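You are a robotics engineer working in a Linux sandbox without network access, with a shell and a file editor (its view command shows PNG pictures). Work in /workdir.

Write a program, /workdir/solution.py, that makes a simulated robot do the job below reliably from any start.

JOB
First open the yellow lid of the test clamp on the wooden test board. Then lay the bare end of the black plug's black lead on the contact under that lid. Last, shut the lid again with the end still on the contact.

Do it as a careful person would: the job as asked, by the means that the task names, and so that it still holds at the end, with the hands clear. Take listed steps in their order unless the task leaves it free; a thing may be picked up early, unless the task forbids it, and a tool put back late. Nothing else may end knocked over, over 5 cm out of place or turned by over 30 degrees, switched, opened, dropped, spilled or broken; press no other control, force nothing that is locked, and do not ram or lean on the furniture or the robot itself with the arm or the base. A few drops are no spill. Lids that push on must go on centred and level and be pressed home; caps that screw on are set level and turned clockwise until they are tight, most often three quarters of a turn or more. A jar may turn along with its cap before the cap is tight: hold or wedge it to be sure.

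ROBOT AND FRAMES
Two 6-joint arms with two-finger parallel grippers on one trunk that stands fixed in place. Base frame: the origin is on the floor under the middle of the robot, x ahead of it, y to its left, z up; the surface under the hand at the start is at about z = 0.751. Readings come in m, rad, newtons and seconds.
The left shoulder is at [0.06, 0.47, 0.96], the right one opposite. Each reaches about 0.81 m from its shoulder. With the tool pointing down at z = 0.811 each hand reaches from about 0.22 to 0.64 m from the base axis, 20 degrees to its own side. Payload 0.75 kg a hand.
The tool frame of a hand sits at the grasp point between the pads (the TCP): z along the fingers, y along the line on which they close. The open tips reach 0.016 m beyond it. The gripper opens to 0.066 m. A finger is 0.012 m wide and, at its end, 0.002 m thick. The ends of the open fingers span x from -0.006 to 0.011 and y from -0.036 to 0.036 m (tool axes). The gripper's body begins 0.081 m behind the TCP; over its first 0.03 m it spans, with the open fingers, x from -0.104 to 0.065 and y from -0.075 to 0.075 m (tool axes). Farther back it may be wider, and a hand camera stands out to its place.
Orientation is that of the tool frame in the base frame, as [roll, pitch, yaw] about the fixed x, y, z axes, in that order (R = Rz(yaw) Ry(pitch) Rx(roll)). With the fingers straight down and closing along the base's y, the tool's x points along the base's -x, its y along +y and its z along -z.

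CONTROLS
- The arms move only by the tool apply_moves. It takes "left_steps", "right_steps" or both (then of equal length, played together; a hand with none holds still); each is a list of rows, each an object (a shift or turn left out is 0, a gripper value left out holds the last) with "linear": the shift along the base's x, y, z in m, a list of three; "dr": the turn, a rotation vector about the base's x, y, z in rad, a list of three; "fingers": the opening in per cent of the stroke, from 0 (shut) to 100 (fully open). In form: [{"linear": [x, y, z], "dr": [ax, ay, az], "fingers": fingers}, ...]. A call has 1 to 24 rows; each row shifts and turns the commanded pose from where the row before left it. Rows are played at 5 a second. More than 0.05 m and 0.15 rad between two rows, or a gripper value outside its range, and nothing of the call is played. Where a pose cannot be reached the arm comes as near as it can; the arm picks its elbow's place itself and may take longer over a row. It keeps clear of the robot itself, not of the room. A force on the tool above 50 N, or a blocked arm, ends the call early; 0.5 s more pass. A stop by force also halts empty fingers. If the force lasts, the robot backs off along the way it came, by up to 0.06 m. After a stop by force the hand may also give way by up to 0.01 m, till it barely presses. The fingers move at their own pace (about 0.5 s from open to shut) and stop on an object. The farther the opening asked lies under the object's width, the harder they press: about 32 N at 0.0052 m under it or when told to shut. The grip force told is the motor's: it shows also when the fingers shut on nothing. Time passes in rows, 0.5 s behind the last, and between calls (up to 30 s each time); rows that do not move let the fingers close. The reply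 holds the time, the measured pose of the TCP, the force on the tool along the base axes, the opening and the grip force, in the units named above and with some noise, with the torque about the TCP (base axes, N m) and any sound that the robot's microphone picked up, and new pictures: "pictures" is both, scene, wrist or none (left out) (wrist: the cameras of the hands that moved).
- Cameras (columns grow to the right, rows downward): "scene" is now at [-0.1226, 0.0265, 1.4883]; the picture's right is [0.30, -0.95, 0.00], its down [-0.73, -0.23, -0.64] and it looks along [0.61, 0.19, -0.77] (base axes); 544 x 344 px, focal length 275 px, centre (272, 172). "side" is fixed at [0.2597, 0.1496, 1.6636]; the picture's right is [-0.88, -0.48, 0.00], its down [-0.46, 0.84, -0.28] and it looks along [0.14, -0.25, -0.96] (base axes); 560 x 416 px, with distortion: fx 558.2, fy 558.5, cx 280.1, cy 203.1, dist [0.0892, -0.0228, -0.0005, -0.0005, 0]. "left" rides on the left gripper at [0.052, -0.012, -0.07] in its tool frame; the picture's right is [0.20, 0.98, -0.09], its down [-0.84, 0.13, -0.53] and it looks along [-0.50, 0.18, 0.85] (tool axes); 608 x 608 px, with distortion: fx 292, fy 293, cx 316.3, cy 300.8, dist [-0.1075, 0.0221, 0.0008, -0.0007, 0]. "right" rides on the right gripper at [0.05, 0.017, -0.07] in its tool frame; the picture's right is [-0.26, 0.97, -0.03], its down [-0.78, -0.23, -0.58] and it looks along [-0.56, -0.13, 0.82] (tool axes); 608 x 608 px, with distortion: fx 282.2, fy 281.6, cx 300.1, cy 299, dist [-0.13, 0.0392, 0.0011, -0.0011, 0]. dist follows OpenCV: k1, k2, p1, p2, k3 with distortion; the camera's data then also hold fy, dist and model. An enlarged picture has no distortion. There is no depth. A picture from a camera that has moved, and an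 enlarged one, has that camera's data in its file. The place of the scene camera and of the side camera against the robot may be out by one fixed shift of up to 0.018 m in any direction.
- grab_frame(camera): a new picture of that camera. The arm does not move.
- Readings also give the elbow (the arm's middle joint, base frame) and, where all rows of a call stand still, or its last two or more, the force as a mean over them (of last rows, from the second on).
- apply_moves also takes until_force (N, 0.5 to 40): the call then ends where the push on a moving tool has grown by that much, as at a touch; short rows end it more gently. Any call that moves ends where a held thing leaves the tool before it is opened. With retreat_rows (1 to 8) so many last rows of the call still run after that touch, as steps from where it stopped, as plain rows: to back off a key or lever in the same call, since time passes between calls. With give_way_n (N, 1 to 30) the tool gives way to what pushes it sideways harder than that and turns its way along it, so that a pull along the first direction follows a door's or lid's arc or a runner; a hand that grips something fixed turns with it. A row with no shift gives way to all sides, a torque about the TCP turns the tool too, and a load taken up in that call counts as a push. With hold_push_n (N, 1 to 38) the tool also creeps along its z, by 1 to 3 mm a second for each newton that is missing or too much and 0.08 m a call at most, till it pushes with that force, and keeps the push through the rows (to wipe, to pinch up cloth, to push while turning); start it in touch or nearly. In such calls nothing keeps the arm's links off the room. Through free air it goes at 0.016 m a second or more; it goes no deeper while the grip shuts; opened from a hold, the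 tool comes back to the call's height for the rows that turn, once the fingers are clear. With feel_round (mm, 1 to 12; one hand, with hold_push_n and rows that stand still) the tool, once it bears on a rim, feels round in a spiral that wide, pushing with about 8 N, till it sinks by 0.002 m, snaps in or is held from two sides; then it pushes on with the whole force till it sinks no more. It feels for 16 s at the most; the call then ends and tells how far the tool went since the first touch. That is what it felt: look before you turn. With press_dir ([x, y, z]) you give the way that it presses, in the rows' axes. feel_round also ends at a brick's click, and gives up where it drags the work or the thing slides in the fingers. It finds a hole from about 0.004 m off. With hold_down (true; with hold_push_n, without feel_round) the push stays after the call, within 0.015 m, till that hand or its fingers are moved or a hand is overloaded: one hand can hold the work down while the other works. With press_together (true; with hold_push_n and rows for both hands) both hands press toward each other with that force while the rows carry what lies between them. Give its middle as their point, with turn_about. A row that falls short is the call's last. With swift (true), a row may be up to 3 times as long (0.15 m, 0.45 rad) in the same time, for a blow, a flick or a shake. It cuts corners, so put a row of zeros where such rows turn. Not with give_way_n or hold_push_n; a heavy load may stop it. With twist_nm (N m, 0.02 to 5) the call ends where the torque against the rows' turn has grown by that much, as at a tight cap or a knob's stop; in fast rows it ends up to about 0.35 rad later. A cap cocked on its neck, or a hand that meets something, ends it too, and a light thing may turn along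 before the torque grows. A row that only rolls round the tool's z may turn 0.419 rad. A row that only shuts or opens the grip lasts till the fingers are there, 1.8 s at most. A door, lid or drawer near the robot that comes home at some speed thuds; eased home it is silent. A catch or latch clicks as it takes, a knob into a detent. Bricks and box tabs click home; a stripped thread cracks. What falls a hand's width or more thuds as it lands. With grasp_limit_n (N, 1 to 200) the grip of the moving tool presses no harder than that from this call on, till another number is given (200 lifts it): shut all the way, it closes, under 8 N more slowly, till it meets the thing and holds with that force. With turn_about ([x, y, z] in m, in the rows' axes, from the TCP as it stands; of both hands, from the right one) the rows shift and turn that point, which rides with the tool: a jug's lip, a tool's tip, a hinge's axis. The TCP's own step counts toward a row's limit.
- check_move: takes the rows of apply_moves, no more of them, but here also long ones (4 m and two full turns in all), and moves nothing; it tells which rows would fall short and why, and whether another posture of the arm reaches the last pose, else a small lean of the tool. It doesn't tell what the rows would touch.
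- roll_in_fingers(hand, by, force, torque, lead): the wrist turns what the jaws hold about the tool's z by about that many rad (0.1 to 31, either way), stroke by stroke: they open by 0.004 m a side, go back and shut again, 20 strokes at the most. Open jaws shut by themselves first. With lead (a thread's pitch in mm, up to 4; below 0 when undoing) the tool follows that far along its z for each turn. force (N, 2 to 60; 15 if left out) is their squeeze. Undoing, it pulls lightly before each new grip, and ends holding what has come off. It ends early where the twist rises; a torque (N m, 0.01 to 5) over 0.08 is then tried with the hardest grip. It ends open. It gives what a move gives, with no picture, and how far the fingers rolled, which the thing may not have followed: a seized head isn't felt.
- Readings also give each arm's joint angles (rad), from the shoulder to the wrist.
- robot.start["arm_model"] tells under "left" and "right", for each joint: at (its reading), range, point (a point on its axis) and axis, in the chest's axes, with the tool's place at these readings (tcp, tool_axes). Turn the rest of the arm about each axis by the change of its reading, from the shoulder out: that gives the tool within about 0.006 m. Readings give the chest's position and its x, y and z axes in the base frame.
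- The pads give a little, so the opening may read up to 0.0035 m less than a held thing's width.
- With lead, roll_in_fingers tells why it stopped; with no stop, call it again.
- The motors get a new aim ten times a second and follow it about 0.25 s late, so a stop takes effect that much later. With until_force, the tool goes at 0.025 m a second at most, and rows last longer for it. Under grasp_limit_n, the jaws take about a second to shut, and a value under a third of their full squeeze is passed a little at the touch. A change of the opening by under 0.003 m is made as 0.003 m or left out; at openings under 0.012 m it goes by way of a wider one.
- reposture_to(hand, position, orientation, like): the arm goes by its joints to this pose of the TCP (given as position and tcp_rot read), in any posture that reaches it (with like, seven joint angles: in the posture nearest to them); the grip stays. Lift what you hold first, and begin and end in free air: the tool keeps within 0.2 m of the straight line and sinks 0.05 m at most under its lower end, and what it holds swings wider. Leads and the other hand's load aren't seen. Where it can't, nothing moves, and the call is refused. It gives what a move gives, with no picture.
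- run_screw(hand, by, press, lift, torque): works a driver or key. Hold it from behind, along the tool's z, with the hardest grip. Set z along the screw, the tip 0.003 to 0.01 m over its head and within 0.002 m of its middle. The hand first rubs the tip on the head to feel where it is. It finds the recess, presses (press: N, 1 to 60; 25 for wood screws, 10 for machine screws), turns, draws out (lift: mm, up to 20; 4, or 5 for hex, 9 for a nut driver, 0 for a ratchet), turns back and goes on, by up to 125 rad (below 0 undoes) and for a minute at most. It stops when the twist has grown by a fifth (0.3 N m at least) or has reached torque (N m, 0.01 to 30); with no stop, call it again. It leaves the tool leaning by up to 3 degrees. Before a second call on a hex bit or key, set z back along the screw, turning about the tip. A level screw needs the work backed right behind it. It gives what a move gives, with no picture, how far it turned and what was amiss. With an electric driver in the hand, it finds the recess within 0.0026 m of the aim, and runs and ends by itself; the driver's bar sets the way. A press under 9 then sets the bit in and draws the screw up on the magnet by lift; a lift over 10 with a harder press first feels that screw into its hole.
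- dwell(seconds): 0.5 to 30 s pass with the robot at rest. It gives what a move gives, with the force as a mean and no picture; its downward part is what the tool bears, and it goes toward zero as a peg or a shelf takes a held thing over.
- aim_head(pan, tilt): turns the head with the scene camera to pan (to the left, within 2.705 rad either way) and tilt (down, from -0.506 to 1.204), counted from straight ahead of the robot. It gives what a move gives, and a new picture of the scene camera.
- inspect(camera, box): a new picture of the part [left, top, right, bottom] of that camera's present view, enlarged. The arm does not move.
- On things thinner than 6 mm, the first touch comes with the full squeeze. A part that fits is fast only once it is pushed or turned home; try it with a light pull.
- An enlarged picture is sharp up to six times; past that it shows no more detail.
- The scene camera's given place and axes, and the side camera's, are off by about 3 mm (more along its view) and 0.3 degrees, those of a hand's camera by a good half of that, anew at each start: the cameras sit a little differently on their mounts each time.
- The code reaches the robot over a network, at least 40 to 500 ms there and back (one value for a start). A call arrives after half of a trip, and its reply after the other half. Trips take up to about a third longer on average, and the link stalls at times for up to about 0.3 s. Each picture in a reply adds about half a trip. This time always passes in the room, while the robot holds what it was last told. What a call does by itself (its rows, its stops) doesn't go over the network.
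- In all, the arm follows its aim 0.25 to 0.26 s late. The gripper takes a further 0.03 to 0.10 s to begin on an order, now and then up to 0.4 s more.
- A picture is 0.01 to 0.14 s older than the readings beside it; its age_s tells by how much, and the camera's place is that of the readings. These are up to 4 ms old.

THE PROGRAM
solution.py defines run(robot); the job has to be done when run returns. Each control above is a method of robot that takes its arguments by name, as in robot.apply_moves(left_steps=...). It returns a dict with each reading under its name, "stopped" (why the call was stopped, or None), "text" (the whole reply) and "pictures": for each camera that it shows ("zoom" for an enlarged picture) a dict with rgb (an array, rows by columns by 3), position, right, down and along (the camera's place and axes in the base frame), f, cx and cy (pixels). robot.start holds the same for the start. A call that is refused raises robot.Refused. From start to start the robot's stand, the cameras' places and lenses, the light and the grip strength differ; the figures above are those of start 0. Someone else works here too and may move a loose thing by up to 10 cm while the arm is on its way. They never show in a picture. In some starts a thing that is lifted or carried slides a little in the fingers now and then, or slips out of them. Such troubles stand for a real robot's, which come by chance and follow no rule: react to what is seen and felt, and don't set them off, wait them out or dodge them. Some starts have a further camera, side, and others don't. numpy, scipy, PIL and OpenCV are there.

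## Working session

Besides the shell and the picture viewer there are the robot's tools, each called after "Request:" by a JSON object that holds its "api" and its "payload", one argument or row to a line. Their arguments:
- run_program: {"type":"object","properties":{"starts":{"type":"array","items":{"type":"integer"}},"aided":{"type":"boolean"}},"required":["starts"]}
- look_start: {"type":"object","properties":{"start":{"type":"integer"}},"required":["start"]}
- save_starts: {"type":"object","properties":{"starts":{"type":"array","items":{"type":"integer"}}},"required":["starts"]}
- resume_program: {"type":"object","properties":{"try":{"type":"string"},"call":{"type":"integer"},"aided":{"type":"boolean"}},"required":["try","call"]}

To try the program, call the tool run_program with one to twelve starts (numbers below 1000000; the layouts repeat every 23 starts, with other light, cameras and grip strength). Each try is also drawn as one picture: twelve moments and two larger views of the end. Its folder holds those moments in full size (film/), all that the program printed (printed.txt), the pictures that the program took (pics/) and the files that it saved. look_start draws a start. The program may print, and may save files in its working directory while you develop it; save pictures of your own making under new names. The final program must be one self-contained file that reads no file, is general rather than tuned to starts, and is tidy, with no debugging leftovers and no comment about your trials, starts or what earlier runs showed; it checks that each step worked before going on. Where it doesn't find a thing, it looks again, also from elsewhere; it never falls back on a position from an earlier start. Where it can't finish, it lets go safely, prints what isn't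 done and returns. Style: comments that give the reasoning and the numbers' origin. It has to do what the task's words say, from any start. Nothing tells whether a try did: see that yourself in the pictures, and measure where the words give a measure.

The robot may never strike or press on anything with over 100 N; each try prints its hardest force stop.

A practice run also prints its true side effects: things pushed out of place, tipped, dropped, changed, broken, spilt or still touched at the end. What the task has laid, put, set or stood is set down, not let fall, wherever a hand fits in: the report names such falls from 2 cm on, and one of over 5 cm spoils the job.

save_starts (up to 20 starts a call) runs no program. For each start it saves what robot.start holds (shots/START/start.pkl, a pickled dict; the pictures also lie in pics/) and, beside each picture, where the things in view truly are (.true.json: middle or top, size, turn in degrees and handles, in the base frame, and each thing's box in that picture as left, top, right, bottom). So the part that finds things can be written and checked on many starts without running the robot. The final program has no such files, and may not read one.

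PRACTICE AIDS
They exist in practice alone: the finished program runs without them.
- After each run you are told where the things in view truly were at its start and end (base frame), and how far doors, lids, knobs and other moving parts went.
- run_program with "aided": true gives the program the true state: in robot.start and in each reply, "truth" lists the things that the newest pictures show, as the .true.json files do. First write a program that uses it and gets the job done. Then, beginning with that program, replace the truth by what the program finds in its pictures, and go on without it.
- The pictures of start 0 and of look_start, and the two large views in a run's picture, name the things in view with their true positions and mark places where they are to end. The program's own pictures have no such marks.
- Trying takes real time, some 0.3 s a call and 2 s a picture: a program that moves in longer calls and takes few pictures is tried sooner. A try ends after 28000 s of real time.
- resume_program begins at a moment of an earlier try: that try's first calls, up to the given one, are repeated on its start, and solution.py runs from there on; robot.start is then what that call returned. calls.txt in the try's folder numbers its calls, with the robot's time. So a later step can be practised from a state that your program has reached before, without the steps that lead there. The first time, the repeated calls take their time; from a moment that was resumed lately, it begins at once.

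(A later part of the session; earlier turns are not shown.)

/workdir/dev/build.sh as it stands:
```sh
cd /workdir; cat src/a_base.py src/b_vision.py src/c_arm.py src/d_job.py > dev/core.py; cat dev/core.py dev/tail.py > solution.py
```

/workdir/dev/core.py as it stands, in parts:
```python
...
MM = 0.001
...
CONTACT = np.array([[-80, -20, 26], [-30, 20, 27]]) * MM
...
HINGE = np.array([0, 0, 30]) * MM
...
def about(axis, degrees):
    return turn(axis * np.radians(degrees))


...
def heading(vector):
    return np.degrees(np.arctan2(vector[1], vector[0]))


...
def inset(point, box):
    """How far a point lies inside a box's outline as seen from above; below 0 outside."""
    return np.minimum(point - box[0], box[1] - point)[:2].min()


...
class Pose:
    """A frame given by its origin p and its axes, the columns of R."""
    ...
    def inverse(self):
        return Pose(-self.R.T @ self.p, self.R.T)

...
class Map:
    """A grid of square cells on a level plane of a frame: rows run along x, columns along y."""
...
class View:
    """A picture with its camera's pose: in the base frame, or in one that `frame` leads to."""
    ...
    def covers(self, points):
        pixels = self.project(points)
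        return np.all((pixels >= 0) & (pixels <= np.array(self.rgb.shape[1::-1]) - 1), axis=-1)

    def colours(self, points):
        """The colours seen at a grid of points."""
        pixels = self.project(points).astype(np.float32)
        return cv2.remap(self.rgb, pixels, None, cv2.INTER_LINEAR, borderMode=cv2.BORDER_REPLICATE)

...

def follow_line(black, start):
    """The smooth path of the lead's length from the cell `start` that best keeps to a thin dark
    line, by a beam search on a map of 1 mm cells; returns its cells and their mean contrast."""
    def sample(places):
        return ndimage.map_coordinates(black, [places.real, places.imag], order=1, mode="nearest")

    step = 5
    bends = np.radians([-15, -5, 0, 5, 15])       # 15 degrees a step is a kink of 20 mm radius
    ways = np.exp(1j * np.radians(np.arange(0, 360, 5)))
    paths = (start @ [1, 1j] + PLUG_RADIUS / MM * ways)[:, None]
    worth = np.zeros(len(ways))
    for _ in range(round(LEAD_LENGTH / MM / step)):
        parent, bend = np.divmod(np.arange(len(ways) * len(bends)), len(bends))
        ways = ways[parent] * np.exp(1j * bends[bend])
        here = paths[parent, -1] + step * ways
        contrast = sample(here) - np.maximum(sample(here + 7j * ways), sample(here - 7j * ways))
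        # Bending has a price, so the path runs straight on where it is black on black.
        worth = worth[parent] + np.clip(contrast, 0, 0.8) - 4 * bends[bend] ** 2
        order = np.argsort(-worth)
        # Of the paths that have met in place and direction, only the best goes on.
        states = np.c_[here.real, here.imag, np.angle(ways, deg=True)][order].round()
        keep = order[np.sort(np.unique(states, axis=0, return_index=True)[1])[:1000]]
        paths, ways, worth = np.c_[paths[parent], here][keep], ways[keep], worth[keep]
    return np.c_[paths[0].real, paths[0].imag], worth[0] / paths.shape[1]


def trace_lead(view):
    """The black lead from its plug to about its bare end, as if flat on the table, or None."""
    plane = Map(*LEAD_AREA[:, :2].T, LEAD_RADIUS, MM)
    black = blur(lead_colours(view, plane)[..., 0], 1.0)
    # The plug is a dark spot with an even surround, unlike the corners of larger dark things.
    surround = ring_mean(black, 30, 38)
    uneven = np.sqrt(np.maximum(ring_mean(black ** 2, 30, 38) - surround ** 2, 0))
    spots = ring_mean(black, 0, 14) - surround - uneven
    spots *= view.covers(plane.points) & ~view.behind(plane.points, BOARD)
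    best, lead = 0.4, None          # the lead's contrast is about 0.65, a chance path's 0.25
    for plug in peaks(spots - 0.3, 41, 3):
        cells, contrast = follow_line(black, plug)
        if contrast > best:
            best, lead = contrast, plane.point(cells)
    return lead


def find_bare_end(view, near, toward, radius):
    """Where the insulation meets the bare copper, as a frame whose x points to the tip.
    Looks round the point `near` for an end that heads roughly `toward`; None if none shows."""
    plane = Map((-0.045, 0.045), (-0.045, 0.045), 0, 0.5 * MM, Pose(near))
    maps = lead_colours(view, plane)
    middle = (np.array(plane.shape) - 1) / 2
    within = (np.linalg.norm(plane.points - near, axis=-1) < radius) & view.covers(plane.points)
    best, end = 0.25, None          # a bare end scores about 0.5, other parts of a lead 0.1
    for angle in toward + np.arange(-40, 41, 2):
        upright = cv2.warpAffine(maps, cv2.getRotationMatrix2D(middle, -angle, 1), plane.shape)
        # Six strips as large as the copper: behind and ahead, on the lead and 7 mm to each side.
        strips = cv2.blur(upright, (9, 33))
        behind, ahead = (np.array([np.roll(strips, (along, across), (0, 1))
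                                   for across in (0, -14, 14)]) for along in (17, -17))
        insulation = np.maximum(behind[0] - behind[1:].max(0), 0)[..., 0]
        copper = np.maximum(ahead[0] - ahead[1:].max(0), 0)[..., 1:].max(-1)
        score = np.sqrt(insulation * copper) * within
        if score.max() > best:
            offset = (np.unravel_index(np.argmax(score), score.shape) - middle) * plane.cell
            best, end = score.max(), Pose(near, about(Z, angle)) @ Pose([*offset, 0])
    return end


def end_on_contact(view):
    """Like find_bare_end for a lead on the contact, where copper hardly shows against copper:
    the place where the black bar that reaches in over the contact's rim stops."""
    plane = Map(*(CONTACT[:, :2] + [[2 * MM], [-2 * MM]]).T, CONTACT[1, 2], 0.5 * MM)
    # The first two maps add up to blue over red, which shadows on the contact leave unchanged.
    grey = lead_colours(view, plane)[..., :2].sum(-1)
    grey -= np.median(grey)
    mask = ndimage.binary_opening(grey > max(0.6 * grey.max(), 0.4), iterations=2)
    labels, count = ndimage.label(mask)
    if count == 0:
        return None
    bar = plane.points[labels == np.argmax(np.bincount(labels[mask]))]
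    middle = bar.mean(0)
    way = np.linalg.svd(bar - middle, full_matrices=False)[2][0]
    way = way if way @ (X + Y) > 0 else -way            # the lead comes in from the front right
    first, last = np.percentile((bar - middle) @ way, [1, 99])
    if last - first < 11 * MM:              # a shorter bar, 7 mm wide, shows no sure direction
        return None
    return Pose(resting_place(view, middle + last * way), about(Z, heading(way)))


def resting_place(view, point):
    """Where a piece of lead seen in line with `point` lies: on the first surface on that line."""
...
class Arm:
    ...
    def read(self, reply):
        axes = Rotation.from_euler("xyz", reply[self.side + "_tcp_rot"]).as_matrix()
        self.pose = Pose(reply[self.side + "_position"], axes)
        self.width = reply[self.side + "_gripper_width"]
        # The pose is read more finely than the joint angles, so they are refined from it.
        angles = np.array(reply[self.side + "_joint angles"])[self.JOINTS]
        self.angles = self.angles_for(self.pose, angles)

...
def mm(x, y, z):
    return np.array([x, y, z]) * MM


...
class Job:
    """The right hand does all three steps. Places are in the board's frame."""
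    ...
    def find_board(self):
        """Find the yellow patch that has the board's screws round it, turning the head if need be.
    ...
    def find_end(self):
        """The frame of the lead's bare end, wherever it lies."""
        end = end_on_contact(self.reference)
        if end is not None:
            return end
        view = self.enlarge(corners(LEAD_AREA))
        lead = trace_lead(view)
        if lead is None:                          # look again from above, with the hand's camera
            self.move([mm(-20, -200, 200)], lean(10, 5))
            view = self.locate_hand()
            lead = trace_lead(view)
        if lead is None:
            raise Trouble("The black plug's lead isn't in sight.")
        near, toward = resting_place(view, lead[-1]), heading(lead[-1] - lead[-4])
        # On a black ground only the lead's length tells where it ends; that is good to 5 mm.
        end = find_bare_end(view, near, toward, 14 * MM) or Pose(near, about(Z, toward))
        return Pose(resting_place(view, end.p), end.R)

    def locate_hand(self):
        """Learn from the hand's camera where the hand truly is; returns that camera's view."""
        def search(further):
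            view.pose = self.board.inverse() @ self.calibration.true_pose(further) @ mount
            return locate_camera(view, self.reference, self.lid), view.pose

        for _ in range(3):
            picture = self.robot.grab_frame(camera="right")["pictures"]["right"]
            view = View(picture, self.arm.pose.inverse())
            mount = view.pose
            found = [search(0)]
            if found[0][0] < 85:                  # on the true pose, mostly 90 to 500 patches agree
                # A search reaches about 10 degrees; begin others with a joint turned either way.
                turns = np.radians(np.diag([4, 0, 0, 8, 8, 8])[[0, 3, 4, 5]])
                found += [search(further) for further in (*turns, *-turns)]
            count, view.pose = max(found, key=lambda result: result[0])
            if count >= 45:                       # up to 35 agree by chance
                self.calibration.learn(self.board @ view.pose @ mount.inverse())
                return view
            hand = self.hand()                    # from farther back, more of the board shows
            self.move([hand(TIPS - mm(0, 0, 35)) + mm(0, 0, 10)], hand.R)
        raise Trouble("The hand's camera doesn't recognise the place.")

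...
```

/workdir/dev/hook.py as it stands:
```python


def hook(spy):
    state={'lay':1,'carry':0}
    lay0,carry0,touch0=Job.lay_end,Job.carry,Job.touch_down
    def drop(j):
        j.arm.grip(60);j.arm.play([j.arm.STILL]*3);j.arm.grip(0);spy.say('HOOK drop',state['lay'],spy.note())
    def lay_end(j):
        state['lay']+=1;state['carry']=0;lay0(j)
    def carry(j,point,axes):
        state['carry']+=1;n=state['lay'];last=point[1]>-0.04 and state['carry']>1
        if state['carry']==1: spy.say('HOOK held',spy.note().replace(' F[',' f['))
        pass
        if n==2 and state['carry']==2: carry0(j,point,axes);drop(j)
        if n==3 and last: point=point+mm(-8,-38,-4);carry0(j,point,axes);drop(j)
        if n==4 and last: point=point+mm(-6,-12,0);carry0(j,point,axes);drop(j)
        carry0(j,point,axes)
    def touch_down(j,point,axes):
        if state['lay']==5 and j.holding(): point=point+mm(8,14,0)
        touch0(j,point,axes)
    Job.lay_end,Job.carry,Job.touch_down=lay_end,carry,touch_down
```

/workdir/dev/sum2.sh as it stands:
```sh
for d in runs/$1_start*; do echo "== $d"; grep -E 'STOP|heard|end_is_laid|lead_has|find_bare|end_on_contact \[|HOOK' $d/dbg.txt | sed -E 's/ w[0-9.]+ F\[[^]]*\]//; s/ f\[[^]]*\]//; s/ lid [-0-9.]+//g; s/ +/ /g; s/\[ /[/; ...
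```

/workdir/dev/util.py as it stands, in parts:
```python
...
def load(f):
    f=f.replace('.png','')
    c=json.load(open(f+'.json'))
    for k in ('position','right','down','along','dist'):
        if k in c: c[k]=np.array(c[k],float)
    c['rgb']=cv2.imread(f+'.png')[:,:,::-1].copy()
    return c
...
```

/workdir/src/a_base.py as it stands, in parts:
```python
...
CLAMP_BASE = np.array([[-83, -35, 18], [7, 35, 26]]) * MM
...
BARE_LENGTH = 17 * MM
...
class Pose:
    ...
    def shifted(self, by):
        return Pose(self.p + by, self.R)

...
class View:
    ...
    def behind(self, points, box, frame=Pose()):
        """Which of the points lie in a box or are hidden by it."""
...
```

```bash
cd /workdir && cp dev/core.py solution.py && sh dev/sum2.sh 024; grep -n "HOOK drop 4" runs/024_start113/dbg.txt; awk '/HOOK drop 4/{f=1} f' runs/024_start113/dbg.txt | head -50 | cut -c1-150
```

```text
== runs/024_start112
#22 bare [65 -134 2] 16;#26 bare [66 -133 2] 14;#33 held w5.2 end [68 -130 2] 20 1 rear 2;#38 drop 2 end [-89 -98 3] 62 7 rear 4;#46 bare [-92 -100 2] 60;#50 bare [-91 -96 2] 60;#57 held w5.2 end [-91 -96 3] 69 3 rear 3;#63 drop 3 end [-77 -49 21] 52 6 rear 20;#71 bare [-80 -51 20] 47;#77 bare [-59 -35 2] 45;#81 held w5.2 end [-80 -50 20] 40 5 rear 19;#86 drop 4 end [-74 -27 30] 49 7 rear 28;#94 bare [-87 -7 28] 103;#112 bare [-79 -34 28] 46;#120 held w2.8 end [-72 -28 29] 48 7 rear 28;#136 onc [-56 4 29] 46;#137 laid True end [-54 5 29] 47 1 rear 29;#149 heard click;#157 lead_has_stayed True end [-54 5 29] 47 0 rear 29;
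== runs/024_start113
#23 bare [66 -134 2] 18;#27 bare [67 -134 2] 22;#34 held w5.3 end [68 -132 2] 20 0 rear 2;#39 drop 2 end [-83 -94 3] 60 7 rear 4;#47 bare [-85 -98 2] 58;#52 bare [-85 -94 2] 58;#59 held w5.3 end [-86 -95 2] 58 3 rear 3;#65 drop 3 end [-81 -50 20] 52 7 rear 19;#73 bare [-68 -54 2] 46;#78 bare [-66 -32 2] 54;#83 held w5.3 end [-80 -51 20] 50 5 rear 19;#88 drop 4 end [-76 -23 29] 49 8 rear 28;#96 bare [-77 -32 20] 46;#117 bare [-77 -31 20] 45;#135 bare [-77 -31 20] 46;#153 bare [-77 -32 20] 46;#171 bare [-77 -32 20] 46;
== runs/024_start235
#24 bare [65 -133 2] 17;#30 bare [67 -133 2] 15;#37 held w5.3 end [68 -130 1] 21 0 rear 2;#42 drop 2 end [-81 -97 2] 60 7 rear 3;#50 bare [-83 -101 2] 57;#55 bare [-83 -97 2] 55;#62 held w5.3 end [-81 -97 3] 57 6 rear 3;#68 drop 3 end [-76 -51 20] 52 7 rear 19;#76 bare [-63 -55 2] 47;#80 bare [-62 -33 2] 47;#85 held w5.3 end [-79 -48 20] 54 5 rear 19;#90 drop 4 end [-75 -25 28] 51 7 rear 27;#98 bare [-76 -34 20] 49;#106 held w5.3 end [-80 -24 28] 56 7 rear 27;#122 onc [-40 17 29] 52;#123 laid False end [-38 21 29] 46 6 rear 30;#123 onc [-40 17 29] 52;#135 held w5.3 end [-40 22 29] 51 6 rear 30;#151 onc [-60 -1 29] 43;#152 laid True end [-58 2 28] 44 0 rear 29;#163 heard click;#171 lead_has_stayed True end [-58 2 28] 44 0 rear 28;
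== runs/024_start246
#23 bare [65 -134 2] 21;#27 bare [67 -134 2] 21;#34 held w5.3 end [69 -132 2] 20 0 rear 2;#39 drop 2 end [-83 -94 3] 61 8 rear 4;#47 bare [-84 -98 2] 59;#51 bare [-83 -94 2] 59;#58 held w5.3 end [-80 -93 5] 58 5 rear 5;#64 drop 3 end [-77 -50 20] 54 7 rear 20;#72 bare [-60 -55 2] 36;#76 bare [-77 -65 2] 54;#83 held w1.5 end [-66 -57 22] 30 14 rear 21;#88 drop 4 end [-64 -11 30] 47 5 rear 29;#96 bare [-74 -23 20] 62;#108 held w6.1 end [-65 -10 30] 55 4 rear 29;#123 onc [-42 18 29] 56;#124 laid False end [-37 25 30] 50 7 rear 31;#124 onc [-42 18 29] 56;#135 held w2.7 end [-37 26 30] 54 6 rear 31;#150 onc [-57 2 29] 40;#151 laid True end [-54 5 29] 40 0 rear 29;#161 heard click;#169 lead_has_stayed True end [-54 5 29] 40 0 rear 29;
101:#88 HOOK drop 4 w0.0 F[-6 -7  2] lid 96.3 end [-76 -23  29] 49 8 rear 28
#88 HOOK drop 4 w0.0 F[-6 -7  2] lid 96.3 end [-76 -23  29] 49 8 rear 28
#89 move [-79. -37.  60.] off [ 0.9 -1.7  1.3] w0.0 F[ 4  5 -7] lid 96.3 end [-76 -23  29] 49 8 rear 28
#90 grip w9.9 F[-2 -2 -8] lid 96.3 end [-76 -23  29] 49 8 rear 28
#91 move [-89. -52. 103.] off [ 0.6  1.1 -0. ] w9.9 F[14 15 -5] lid 96.3 end [-76 -23  29] 49 8 rear 28
#92 move [-109.  -92.  173.] off [-2.2  0.4  3. ] w9.9 F[13 13  0] lid 96.3 end [-76 -23  29] 49 8 rear 28
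#93 move [ -60. -300.  330.] off [ 3.3 -0.3 -1.9] w9.9 F[-19  -6 -12] lid 96.3 end [-76 -23  29] 49 8 rear 28
#94 grip w66.0 F[-9 -3 -7] lid 96.3 end [-76 -23  29] 49 8 rear 28
#95 lid_angle 96.0 0.21
#95 end_on_contact None
#96 follow_line [[104.0, 264.0], [127.0, 474.0]] 0.69
#96 find_bare_end [-77. -32.  20.] 46
#97 move [-91. -46. 130.] off [-3.1  0.5 -4.7] w66.0 F[-2 -4  4] lid 96.3 end [-76 -23  29] 49 8 rear 28
#98 locate_camera 347
#98 locate_hand [-2.2  6.8  7.8] z [ 0.4 -0.5  0.7 -1.8 -1.7 -0.5]
#99 move [-81. -36.  65.] off [ 2.7 -0.9  3.3] w66.0 F[-9 -8  4] lid 96.3 end [-76 -23  29] 49 8 rear 28
#100 move [-81. -36.  65.] off [-1.2  2.   0.1] w66.0 F[ -8 -10   3] lid 96.3 end [-76 -23  29] 49 8 rear 28
#101 locate_camera 261
#101 locate_hand [-2.6  7.1  7.9] z [ 0.4 -0.5  0.6 -1.8 -1.7 -0.5]
#102 grip w25.3 F[-10 -10   2] lid 96.3 end [-76 -23  29] 49 8 rear 28
#103 move [-81. -36.  38.] off [-1.1 -3.5 -3. ] w25.3 F[-4 -5  5] lid 96.3 end [-76 -23  29] 49 8 rear 28
#104 move [-81. -36.  38.] off [0.8 2.2 1.7] w25.3 F[-9 -8  3] lid 96.3 end [-76 -23  29] 49 8 rear 28
#105 move [-81. -36.  38.] off [-2.3 -1.2 -2.7] w25.3 F[ 6  8 -1] lid 96.3 end [-76 -23  29] 49 8 rear 28
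#106 move [-81. -36.  25.] off [-0.9 -2.9 -0.6] w25.3 F[-10  -9   6] lid 96.3 end [-76 -23  29] 49 8 rear 28
#107 move [-81. -36.  22.] off [-0.2 -2.1  1.1] w25.3 F[-11  -9   8] lid 96.3 end [-76 -23  29] 49 8 rear 28
#108 move [-81. -36.  19.] off [ 1.3 -0.1  4.1] w25.3 F[-10  -8  10] lid 96.3 end [-76 -23  29] 49 8 rear 28
#110 grip w13.1 F[-8 -7  2] lid 96.3 end [-76 -23  29] 49 8 rear 28
#111 grip w22.3 F[-6 -7 -2] lid 96.3 end [-76 -23  29] 49 8 rear 28
#112 move [-98. -56.  61.] off [2.3 1.  5.1] w22.3 F[10 11 -9] lid 96.3 end [-76 -23  29] 49 8 rear 28
#113 move [-118.  -96.  131.] off [-0.9 -0.7  0.9] w22.3 F[ 6  5 -8] lid 96.3 end [-76 -23  29] 49 8 rear 28
#114 move [ -60. -300.  330.] off [ 0.2  1.  -1.4] w22.3 F[-19  -5 -12] lid 96.3 end [-76 -23  29] 49 8 rear 28
#115 grip w66.0 F[-9 -5 -7] lid 96.3 end [-76 -23  29] 49 8 rear 28
#116 lid_angle 96.0 0.21
#116 end_on_contact None
#117 follow_line [[103.0, 266.0], [128.0, 477.0]] 0.68
#117 find_bare_end [-77. -31.  20.] 45
#118 move [-91. -46. 130.] off [-0.  -0.3 -1.9] w66.0 F[-8 -9  2] lid 96.3 end [-76 -23  29] 49 8 rear 28
#119 locate_camera 338
#119 locate_hand [-3.3  7.6  8.2] z [ 0.4 -0.6  0.7 -1.8 -1.7 -0.5]
#120 move [-81. -36.  65.] off [-0.3  1.6  0.3] w66.0 F[-10 -10   4] lid 96.3 end [-76 -23  29] 49 8 rear 28
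#121 locate_camera 290
#121 locate_hand [-4.2  8.4  8.5] z [ 0.4 -0.6  0.7 -1.8 -1.7 -0.5]
#122 grip w25.1 F[-7 -8  4] lid 96.3 end [-76 -23  29] 49 8 rear 28
#123 move [-81. -36.  38.] off [ 1.7 -1.4  0.5] w25.1 F[3 4 5] lid 96.3 end [-76 -23  29] 49 8 rear 28
#124 move [-81. -36.  25.] off [-0.4 -3.3 -1.4] w25.1 F[-1 -4  6] lid 96.3 end [-76 -23  29] 49 8 rear 28
#125 move [-81. -36.  22.] off [-0.2 -3.4  1.1] w25.1 F[-6 -7  8] lid 96.3 end [-76 -23  29] 49 8 rear 28
#126 move [-81. -36.  19.] off [ 1.  -1.9  4.2] w25.1 F[-4 -7 10] lid 96.3 end [-76 -23  29] 49 8 rear 28
#128 grip w14.7 F[0 1 0] lid 96.3 end [-76 -23  29] 49 8 rear 28
#129 grip w23.7 F[ 1  4 -2] lid 96.3 end [-76 -23  29] 49 8 rear 28
#130 move [-104.  -53.   59.] off [-1.1  1.5  2.5] w23.7 F[10 12 -9] lid 96.3 end [-76 -23  29] 49 8 rear 28
#131 move [-124.  -93.  129.] off [-0.8 -3.7  1.6] w23.7 F[12 11 -4] lid 96.3 end [-76 -23  29] 49 8 rear 28
```

```bash
cd /workdir && cat > dev/ends.py <<'EOF'
import sys,glob,pickle,numpy as np
sys.path.insert(0,'dev')
from core import *
import core
class Replay:
    class Refused(Exception): pass
    def __init__(s,log):
        s.start=log[0][2];s.q=[e for e in log if e[0] in('aim_head','inspect')]
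    def aim_head(s,**k): return s.q.pop(0)[2]
    inspect=aim_head
cases=[]
for d in sorted(sum([glob.glob('runs/%s_start*'%n) for n in sys.argv[1:]],[])):
    try: log=pickle.load(open(d+'/log.pkl','rb'))
    except Exception as e: continue
    j=Job(Replay(log));j.find_board()
    T={};B=None;ref=None
    for i,(n,k,r) in enumerate(log):
        for t in r.get('truth') or []: T[t['name']]=t
        if B is None and 'test clamp contact' in T: B=Pose(np.array(T['test clamp lid']['pivot'])-HINGE,about(Z,T['test clamp contact']['yaw']+90)).inverse()
        if n=='inspect' and i>10:
            v=View(r['pictures']['zoom'],j.board.inverse())
            if v.covers(mm(0,-420,0)):
                e=T['black lead end'];p=B(e['centre'])
                if p[0]>0.04 or inset(p,CONTACT)>0.012: continue
                if cases and cases[-1][0]==d and np.linalg.norm(cases[-1][3]-p)<0.0005: continue
                cases.append((d,i,v,p,e['yaw']+heading(B.R[:,0])))
pickle.dump(cases,open('/tmp/cases.pkl','wb'));print(len(cases))
EOF
python dev/ends.py 015 016 019 020 021 024
cat > /tmp/ev.py <<'EOF'
import sys,pickle
sys.path.insert(0,'/workdir/dev')
from core import *
tiles=[]
for d,i,v,p,yaw in pickle.load(open('/tmp/cases.pkl','rb')):
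    lead=trace_lead(v);true=Pose(p,about(Z,yaw))
    if lead is None: print(d,i,'none');continue
    def at(q):
        l=q-v.pose.p;return (true.inverse()(q+l*(p[2]-q[2])/l[2])[:2]/MM).round()
    near,toward=resting_place(v,lead[-1]),heading(lead[-1]-lead[-4])
    e=find_bare_end(v,near,toward,14*MM)
    print(d[5:],i,(p/MM).round(),round(yaw),'| trace',at(near),round(near[2]/MM),round(toward),'| bare',e and (at(e.p),round(resting_place(v,e.p)[2]/MM),round(heading(e.R[:,0]))))
    pl=Map((-0.05,0.05),(-0.05,0.05),0,0.4*MM,Pose(p));im=v.colours(pl.points).clip(0,255).astype(np.uint8).copy()
    def px(q):
        l=q-v.pose.p;q=q+l*(p[2]-q[2])/l[2]-p;return int((q[1]+.05)/0.0004),int((q[0]+.05)/0.0004)
    for q in lead: cv2.circle(im,px(q),1,(0,255,255),-1)
    cv2.circle(im,px(p),3,(0,255,0),1)
    if e: cv2.circle(im,px(e.p),3,(255,0,0),1)
    tiles.append(im[::-1,::-1])
while len(tiles)%6: tiles.append(tiles[0]*0)
cv2.imwrite('/tmp/m.png',np.vstack([np.hstack(tiles[i:i+6]) for i in range(0,len(tiles),6)])[...,::-1])
EOF
python /tmp/ev.py
```

```text
46
019_start112 68 [-86. -98.   3.] 61 | trace [0. 5.] 2 70 | bare (array([-4.,  2.]), 2, 58)
019_start112 93 [ -93. -101.    3.] 60 | trace [1. 5.] 2 67 | bare (array([-3.,  2.]), 2, 57)
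019_start112 117 [-103.  -84.    3.] 60 | trace [2. 5.] 2 70 | bare (array([-3.,  1.]), 2, 58)
019_start112 144 [-50. -97.   3.] 47 | trace [0. 4.] 2 55 | bare (array([-3.,  1.]), 2, 43)
019_start112 168 [-45. -96.   3.] 44 | trace [30. 11.] 2 55 | bare None
019_start113 70 [-82. -95.   3.] 59 | trace [-5.  1.] 2 60 | bare (array([-4.,  0.]), 2, 58)
019_start113 95 [-82. -51.  20.] 52 | trace [-4.  3.] 2 60 | bare (array([-2.,  1.]), 2, 46)
020_start112 45 [-85. -96.   3.] 60 | trace [1. 5.] 2 70 | bare (array([-3.,  2.]), 2, 56)
020_start112 65 [-91. -95.   3.] 66 | trace [2. 5.] 2 75 | bare (array([-3.,  1.]), 2, 63)
020_start112 82 [-99. -95.   3.] 70 | trace [2. 6.] 2 80 | bare (array([-4.,  2.]), 2, 66)
020_start112 103 [-82. -81.   3.] 69 | trace [2. 6.] 2 80 | bare (array([-3.,  2.]), 2, 66)
020_start112 123 [-83. -77.   3.] 68 | trace [3. 6.] 2 80 | bare (array([-3.,  1.]), 2, 66)
020_start113 46 [-83. -93.   3.] 60 | trace [-6.  1.] 2 60 | bare (array([-5.,  0.]), 2, 58)
020_start113 69 [-80. -51.  20.] 52 | trace [-4. -1.] 2 42 | bare (array([-2.,  0.]), 2, 48)
020_start113 90 [-76. -24.  29.] 50 | trace [-7.  6.] 20 63 | bare (array([-11.,   1.]), 20, 45)
020_start113 115 [-44.  22.  29.] 49 | trace [-20.  35.] 28 77 | bare (array([-28.,  26.]), 28, 65)
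020_start113 160 [-53.  11.  29.] 48 | trace [-17.  28.] 20 90 | bare (array([-11.,  29.]), 28, 74)
020_start94 44 [-83. -95.   3.] 60 | trace [-5.  4.] 2 68 | bare (array([-4.,  2.]), 2, 58)
020_start94 67 [-76. -53.  21.] 52 | trace [-2.  2.] 2 50 | bare (array([-2.,  2.]), 2, 48)
020_start94 87 [-73. -29.  29.] 51 | trace [-4. 10.] 28 77 | bare (array([-9.,  2.]), 28, 47)
020_start94 104 [-70. -26.  29.] 51 | trace [-6. 10.] 28 80 | bare (array([-9.,  2.]), 28, 50)
021_start112 45 [-88. -98.   3.] 61 | trace [1. 4.] 2 70 | bare (array([-4.,  1.]), 2, 58)
021_start112 69 [-77. -49.  21.] 52 | trace [ 2. -2.] 20 40 | bare (array([-3.,  1.]), 2, 48)
021_start112 89 [-73. -28.  30.] 51 | trace [-0. 14.] 20 90 | bare (array([ 7., 25.]), 20, 104)
021_start112 107 [-85. -30.  28.] 50 | trace [ 1. -5.] 28 25 | bare (array([-2.,  1.]), 20, 45)
021_start112 124 [ -72. -156.    7.] 21 | trace [6. 0.] 2 25 | bare (array([-4.,  0.]), 2, 27)
021_start113 46 [-82. -96.   3.] 59 | trace [-5.  1.] 2 57 | bare (array([-3.,  0.]), 2, 57)
021_start113 71 [-81. -50.  20.] 52 | trace [-4. -0.] 2 48 | bare (array([-2.,  1.]), 2, 46)
021_start113 91 [-76. -21.  29.] 50 | trace [-6.  6.] 20 67 | bare (array([-13.,   1.]), 20, 45)
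021_start113 112 [-24. -96.   7.] -2 | trace [ 2. -0.] 2 0 | bare (array([-4., -0.]), 2, 0)
024_start112 46 [-89. -98.   3.] 62 | trace [1. 4.] 2 70 | bare (array([-3.,  2.]), 2, 60)
024_start112 71 [-77. -49.  21.] 52 | trace [1. 0.] 20 45 | bare (array([-3.,  2.]), 2, 47)
024_start112 94 [-74. -27.  30.] 49 | trace [-1. 13.] 28 85 | bare (array([ 6., 24.]), 20, 103)
024_start112 112 [-73. -29.  29.] 48 | trace [-0. 13.] 28 87 | bare (array([-8.,  1.]), 28, 47)
024_start113 47 [-83. -94.   3.] 60 | trace [-6.  1.] 2 60 | bare (array([-5.,  1.]), 2, 58)
024_start113 73 [-81. -50.  20.] 52 | trace [-3.  1.] 2 50 | bare (array([-2.,  1.]), 2, 46)
024_start113 96 [-76. -23.  29.] 49 | trace [-6.  6.] 20 67 | bare (array([-12.,   1.]), 20, 47)
024_start113 171 [-75. -23.  29.] 49 | trace [-6.  7.] 20 70 | bare (array([-12.,   2.]), 20, 46)
024_start235 50 [-81. -97.   2.] 60 | trace [-1.  2.] 2 65 | bare (array([-5., -0.]), 2, 57)
024_start235 76 [-76. -51.  20.] 52 | trace [ 1. -2.] 2 40 | bare (array([-2.,  1.]), 2, 48)
024_start235 98 [-75. -25.  28.] 51 | trace [-2. 11.] 20 85 | bare (array([-11.,   1.]), 28, 49)
024_start235 123 [-38.  21.  29.] 46 | trace [-4.  1.] 29 55 | bare (array([-4., -1.]), 29, 49)
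024_start246 47 [-83. -94.   3.] 61 | trace [-5.  1.] 2 62 | bare (array([-4.,  0.]), 2, 60)
024_start246 72 [-77. -50.  20.] 54 | trace [-3.  0.] 2 50 | bare (array([-1., -4.]), 2, 36)
024_start246 96 [-64. -11.  30.] 47 | trace [-12.  17.] 20 88 | bare (array([-20.,   5.]), 28, 62)
024_start246 124 [-37.  25.  30.] 50 | trace [-26.  39.] 28 80 | bare (array([-33.,  33.]), 28, 72)
```

View /tmp/m.png

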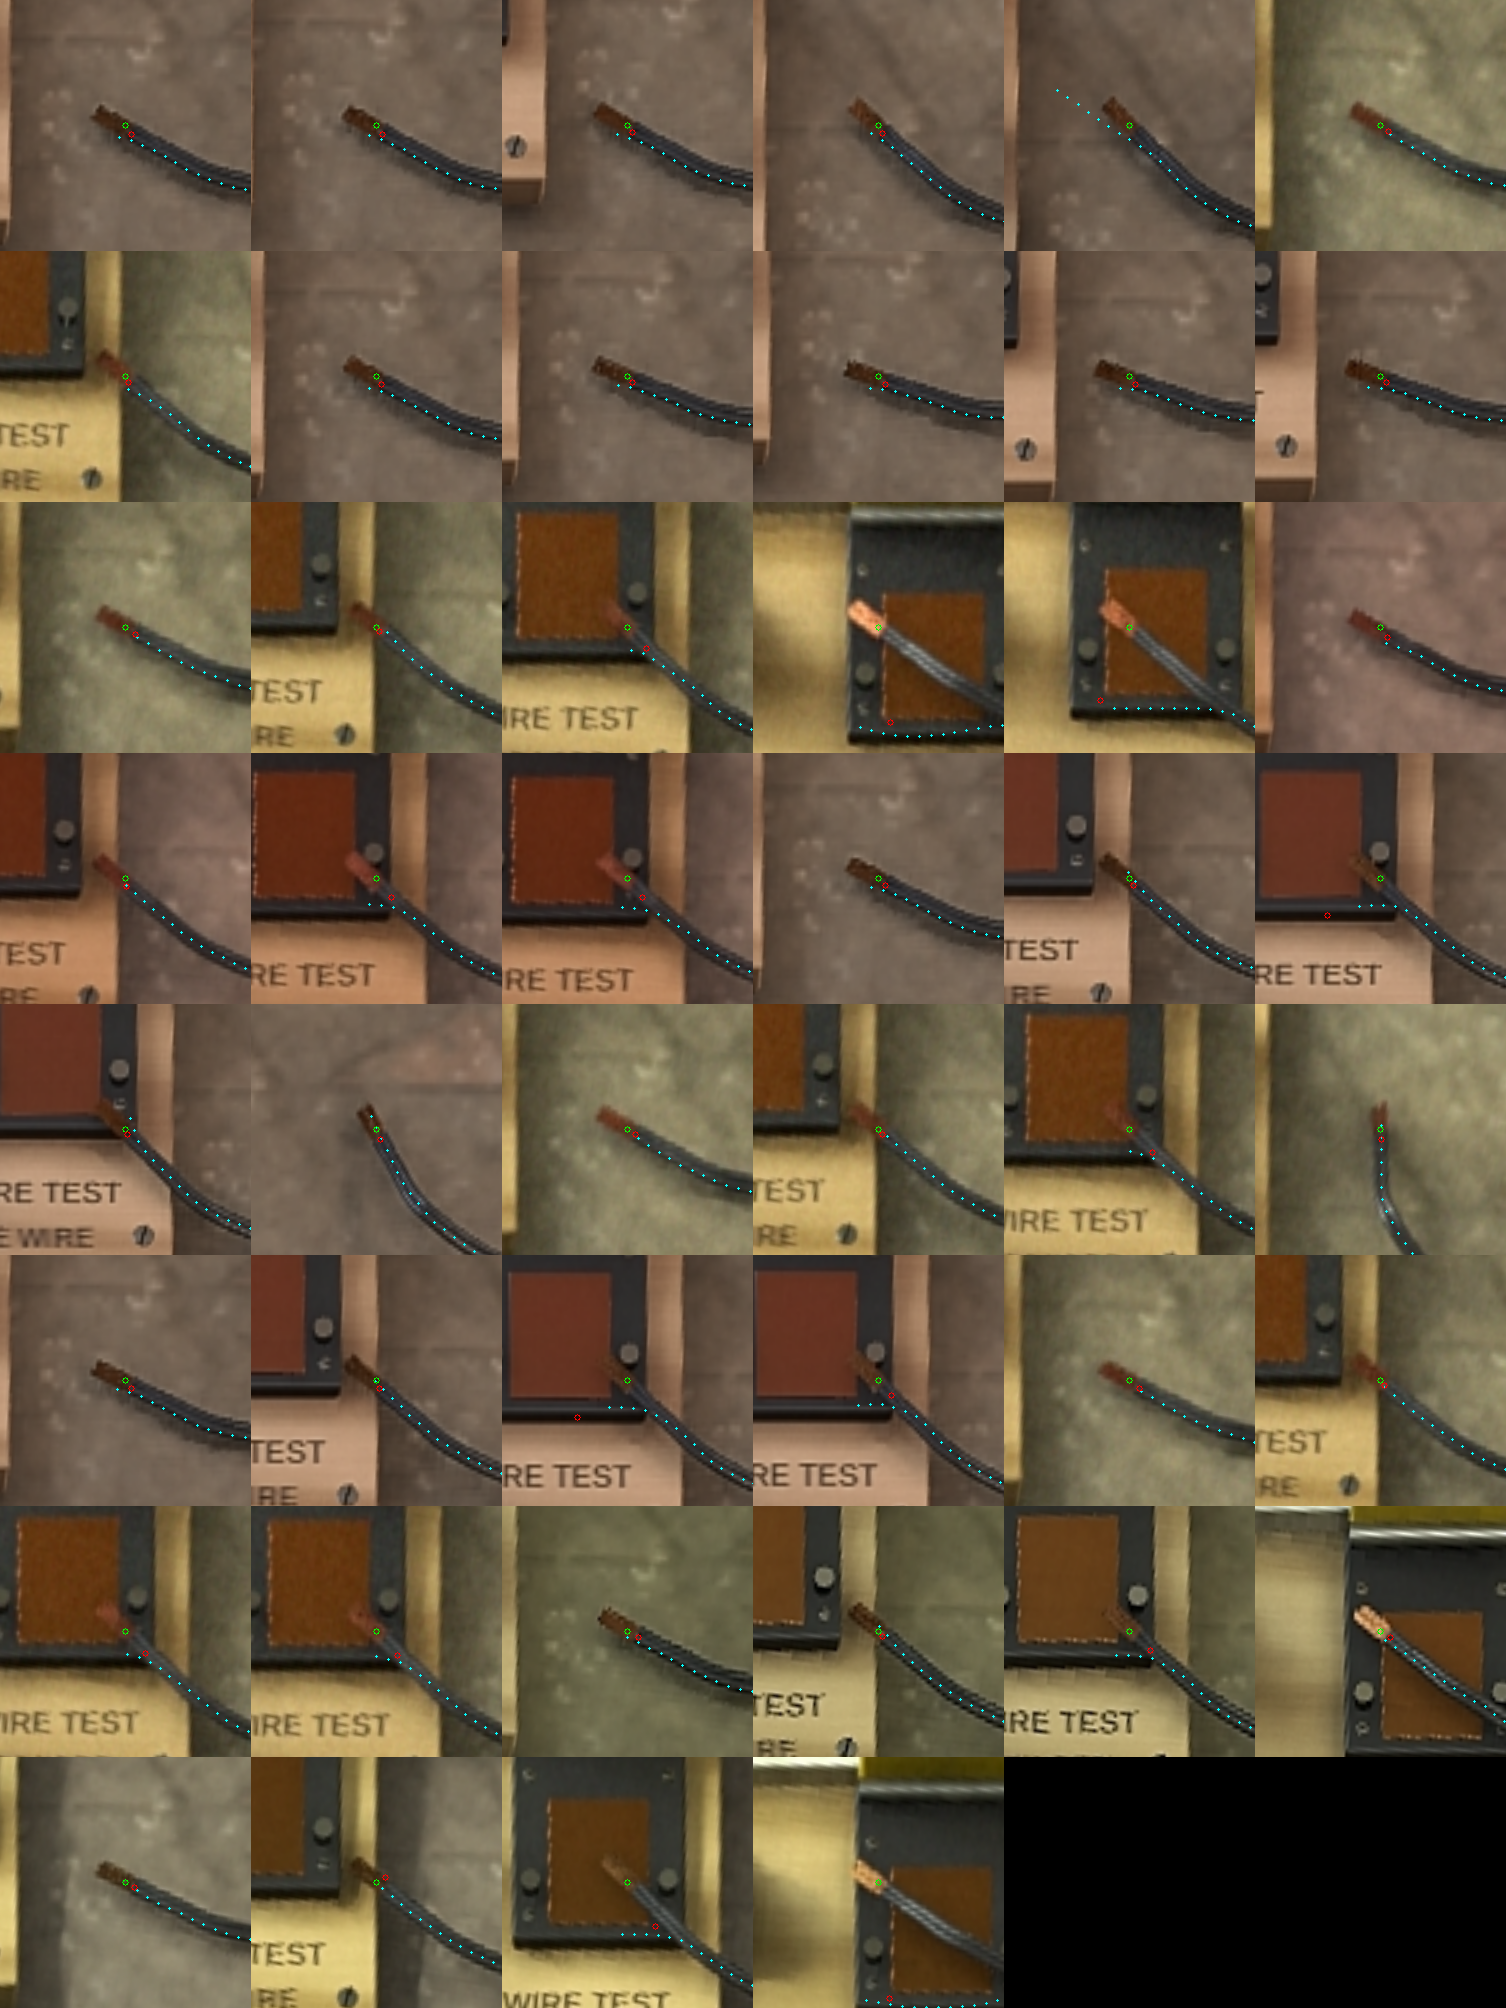

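```bash
cd /workdir && rm -rf src_v3 && cp -r src src_v3 && python - <<'EOF'
p='src/b_vision.py'; s=open(p).read()
old=s[s.index('def follow_line'):s.index('    step = 5\n')]
new='''def follow_line(black, blind, start):
    """The smooth path of the lead's length from the cell `start` that best keeps to a thin dark
    line, by a beam search on a map of 1 mm cells; returns its cells and their mean contrast."""
    def sample(places, image=black):
        return ndimage.map_coordinates(image, [places.real, places.imag], order=1, mode="nearest")

'''
s=s.replace(old,new)
s=s.replace('''        # Bending has a price, so the path runs straight on where it is black on black.
''','''        # Bending has a price, so the path runs straight on over `blind` cells, which score alike.
        contrast[sample(here, blind) > 0.5] = NEUTRAL
''')
s=s.replace('''    best, lead = 0.4, None ''','''    clamp = view.behind(plane.points, CLAMP_BASE + [[-GROW], [GROW]]).astype(float)
    best, lead = 0.4, None ''')
s=s.replace('follow_line(black, plug)','follow_line(black, clamp, plug)')
s=s.replace('''    plane = Map((-0.045, 0.045), (-0.045, 0.045), 0, 0.5 * MM, Pose(near))
''','''    span = np.array([-1, 1]) * (radius + 23 * MM)
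    plane = Map(span, span, 0, 0.5 * MM, Pose(near))
''')
open(p,'w').write(s)
EOF
cat src/a_base.py src/b_vision.py src/c_arm.py src/d_job.py > dev/core.py
cat > /tmp/ev2.py <<'EOF'
import sys,pickle
sys.path.insert(0,'/workdir/dev')
from core import *
import core
cases=[c for c in pickle.load(open('/tmp/cases.pkl','rb')) if c[3][2]>0.015]
for core.NEUTRAL,core.GROW in((0,0.001),(0.2,0.001),(0.4,0.001),(0.2,0.003),(0.4,0.003),(0.4,0.006),(0.6,0.006)):
    o=[]
    for d,i,v,p,yaw in cases:
        lead=trace_lead(v);true=Pose(p,about(Z,yaw))
        if lead is None: o.append('none');continue
        q=lead[-1];l=q-v.pose.p;e=(true.inverse()(q+l*(p[2]-q[2])/l[2])[:2]/MM).round().astype(int)
        o.append('%s%d/%d/%d'%('*' if p[2]>0.025 else '',*e,heading(lead[-1]-lead[-4])-yaw))
    print(core.NEUTRAL,core.GROW,*o)
EOF
python /tmp/ev2.py
```

```text
0 0.001 -4/3/7 -4/-1/-10 *-6/2/0 *-10/21/26 *-6/3/7 -2/2/-1 *-2/4/3 *-4/6/9 2/-2/-12 *3/5/3 *3/-1/-4 -4/0/-3 *-5/-3/-10 1/0/-6 *2/2/0 *3/3/1 -3/1/-1 *-6/2/1 *-5/2/1 1/-2/-12 *1/1/0 *-15/29/34 -3/0/-3 *-8/9/13 *-19/31/34
0.2 0.001 -4/3/7 -4/-1/-10 *-6/2/0 *-10/21/26 *-6/3/7 -2/2/-1 *-2/4/3 *-4/5/9 2/-2/-12 *3/5/3 *3/-1/-4 -4/0/-3 *-5/-3/-10 1/0/-6 *2/2/0 *3/3/1 -3/1/-1 *-6/2/1 *-5/2/1 1/-2/-12 *1/1/0 *-15/29/34 -3/0/-3 *-8/9/13 *-19/31/34
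0.4 0.001 -4/3/7 -4/-1/-10 *-6/2/0 *-10/21/26 *-6/3/7 -2/2/-1 *-2/4/3 *-4/5/9 2/-2/-12 *3/5/3 *3/-1/-4 -4/0/-3 *-5/4/4 1/0/-6 *2/2/0 *3/3/1 -3/1/-1 *-6/2/1 *-5/2/1 1/-2/-12 *1/1/0 *-15/29/34 -3/0/-3 *-8/9/13 *-19/31/34
0.2 0.003 -4/3/7 -4/-1/-10 *-6/2/0 *-7/15/20 *-9/15/16 -2/2/-1 *-2/2/0 *-4/3/3 2/-2/-12 *3/4/3 *3/1/-4 -4/0/-3 *-5/4/4 1/0/-6 *2/2/0 *3/3/1 -3/1/-1 *-6/-2/-9 *-5/2/1 1/-2/-12 *1/0/-1 *-9/18/23 -3/0/-3 *-7/2/2 *-19/31/34
0.4 0.003 -4/3/7 -4/-1/-10 *-6/2/0 *-7/15/20 *-9/15/16 -2/2/-1 *-2/2/0 *-4/3/3 2/-2/-12 *3/4/3 *3/1/-4 -4/0/-3 *-5/4/4 1/0/-6 *2/2/0 *3/3/1 -3/1/-1 *-6/-2/-9 *-5/2/1 1/-2/-12 *1/0/-1 *-9/18/23 -3/0/-3 *-7/2/2 *-19/31/34
0.4 0.006 -4/3/7 -4/-1/-10 *-6/2/0 *-5/8/15 *-11/20/21 -2/2/-1 *-3/0/-5 *-4/3/3 2/-2/-12 *3/3/0 *3/1/-4 -4/0/-3 *-5/4/4 1/0/-6 *2/0/-3 *3/3/1 -3/1/-1 *-6/-1/-3 *-5/-2/-9 1/-2/-12 *1/1/0 *-4/4/14 -3/0/-3 *-8/9/13 *-9/12/19
0.6 0.006 -4/3/7 -4/-1/-10 *-6/2/0 *-5/8/15 *-11/20/21 -2/2/-1 *-3/0/-5 *-4/3/3 2/-2/-12 *3/3/0 *3/1/-4 -4/0/-3 *-5/4/4 1/0/-6 *2/0/-3 *3/3/1 -3/1/-1 *-6/-1/-3 *-5/-2/-9 1/-2/-12 *1/1/0 *-6/11/18 -3/0/-3 *-8/9/13 *-12/19/25
```

```bash
cd /workdir && python - <<'EOF'
p='src/b_vision.py'; s=open(p).read()
s=s.replace('= NEUTRAL','= 0.4')
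s=s.replace('''    clamp = view.behind(plane.points, CLAMP_BASE + [[-GROW], [GROW]]).astype(float)
''','''    # The clamp's base is black too, and its rim would lead the path astray.
    clamp = view.behind(plane.points, CLAMP_BASE + [[-3 * MM], [3 * MM]]).astype(float)
''')
open(p,'w').write(s)
p='src/d_job.py'; s=open(p).read()
old=s[s.index("        near, toward = resting_place(view, lead[-1])"):s.index("    def locate_hand")]
s=s.replace(old,'''        return end_of(lead, view)

''')
open(p,'w').write(s)
p='src/b_vision.py'; s=open(p).read()
s=s.replace('''def end_on_contact(view):''','''def end_of(lead, view):
    """The bare end of a traced lead, at the height of what its copper rests on."""
    near, toward = resting_place(view, lead[-1]), heading(lead[-1] - lead[-4])
    # On the clamp's black base only the lead's length tells where it ends; that is good to 6 mm.
    end = Pose(near, about(Z, toward))
    if inset(near, CLAMP_BASE) < 0:
        end = (find_bare_end(view, near, toward, 14 * MM)
               or find_bare_end(view, near, toward, 40 * MM) or end)
    copper = end(0.6 * BARE_LENGTH * X)
    return end.shifted(resting_place(view, copper) - copper)


def end_on_contact(view):''')
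open(p,'w').write(s)
EOF
cat src/a_base.py src/b_vision.py src/c_arm.py src/d_job.py > dev/core.py
cat > /tmp/ev3.py <<'EOF'
import sys,pickle
sys.path.insert(0,'/workdir/dev')
from core import *
for d,i,v,p,yaw in pickle.load(open('/tmp/cases.pkl','rb')):
    true=Pose(p,about(Z,yaw));c=end_on_contact(v);e=c or end_of(trace_lead(v),v)
    print('%s:%d'%(d[5:8]+d[14:],i),'C' if c else '',round(p[2]/MM),(true.inverse()(e.p)/MM).round().astype(int),round(heading(e.R[:,0])-yaw),end='; ')
EOF
python /tmp/ev3.py; cat dev/core.py dev/hook.py dev/tail.py > solution.py
```

```text
019112:68  3 [-3  1 -1] -3; 019112:93  3 [-3  1 -1] -3; 019112:117  3 [-3  1 -1] -2; 019112:144  3 [-3  0 -1] -4; 019112:168  3 [-3  0 -1] -1; 019113:70  3 [-3  0 -1] -1; 019113:95  20 [-2  1  0] -6; 020112:45  3 [-3  1 -1] -4; 020112:65  3 [-2  1 -1] -3; 020112:82  3 [-4  1 -1] -4; 020112:103  3 [-3  1 -1] -3; 020112:123  3 [-3  1 -1] -2; 020113:46  3 [-4  0 -1] -2; 020113:69  20 [-2  0  0] -4; 020113:90  29 [-6  2  0] 0; 020113:115 C 29 [-5  0  0] 6; 020113:160 C 29 [-3  0  0] 0; 02094:44  3 [-4  1 -1] -2; 02094:67  21 [-2  2 -1] -4; 02094:87  29 [-2  2 -1] -1; 02094:104  29 [-4  3  0] 4; 021112:45  3 [-3  0 -1] -3; 021112:69  21 [-2  1 -1] -4; 021112:89  30 [ 4  4 -1] 4; 021112:107  28 [3 1 0] -5; 021112:124  7 [-1 -2 -5] 6; 021113:46  3 [-3 -1 -1] -2; 021113:71  20 [-2  1  0] -6; 021113:91  29 [-5  4  0] 5; 021113:112  7 [ 0 -1 -5] 2; 024112:46  3 [-3  1 -1] -2; 024112:71  21 [-3  1 -1] -5; 024112:94  30 [ 2  2 -1] 1; 024112:112  29 [3 3 0] 2; 024113:47  3 [-4  0 -1] -2; 024113:73  20 [-2  1  0] -6; 024113:96  29 [-5 -3 -1] -9; 024113:171  29 [-5  2  0] 1; 024235:50  2 [-5  0  0] -3; 024235:76  20 [-2  1  0] -4; 024235:98  28 [1 1 1] -1; 024235:123 C 29 [-5 -1  0] 6; 024246:47  3 [-4 -1 -1] -1; 024246:72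  20 [-2 -4  0] -18; 024246:96  30 [-7  1 -1] 3; 024246:124 C 30 [-9  0 -1] 7; 
```

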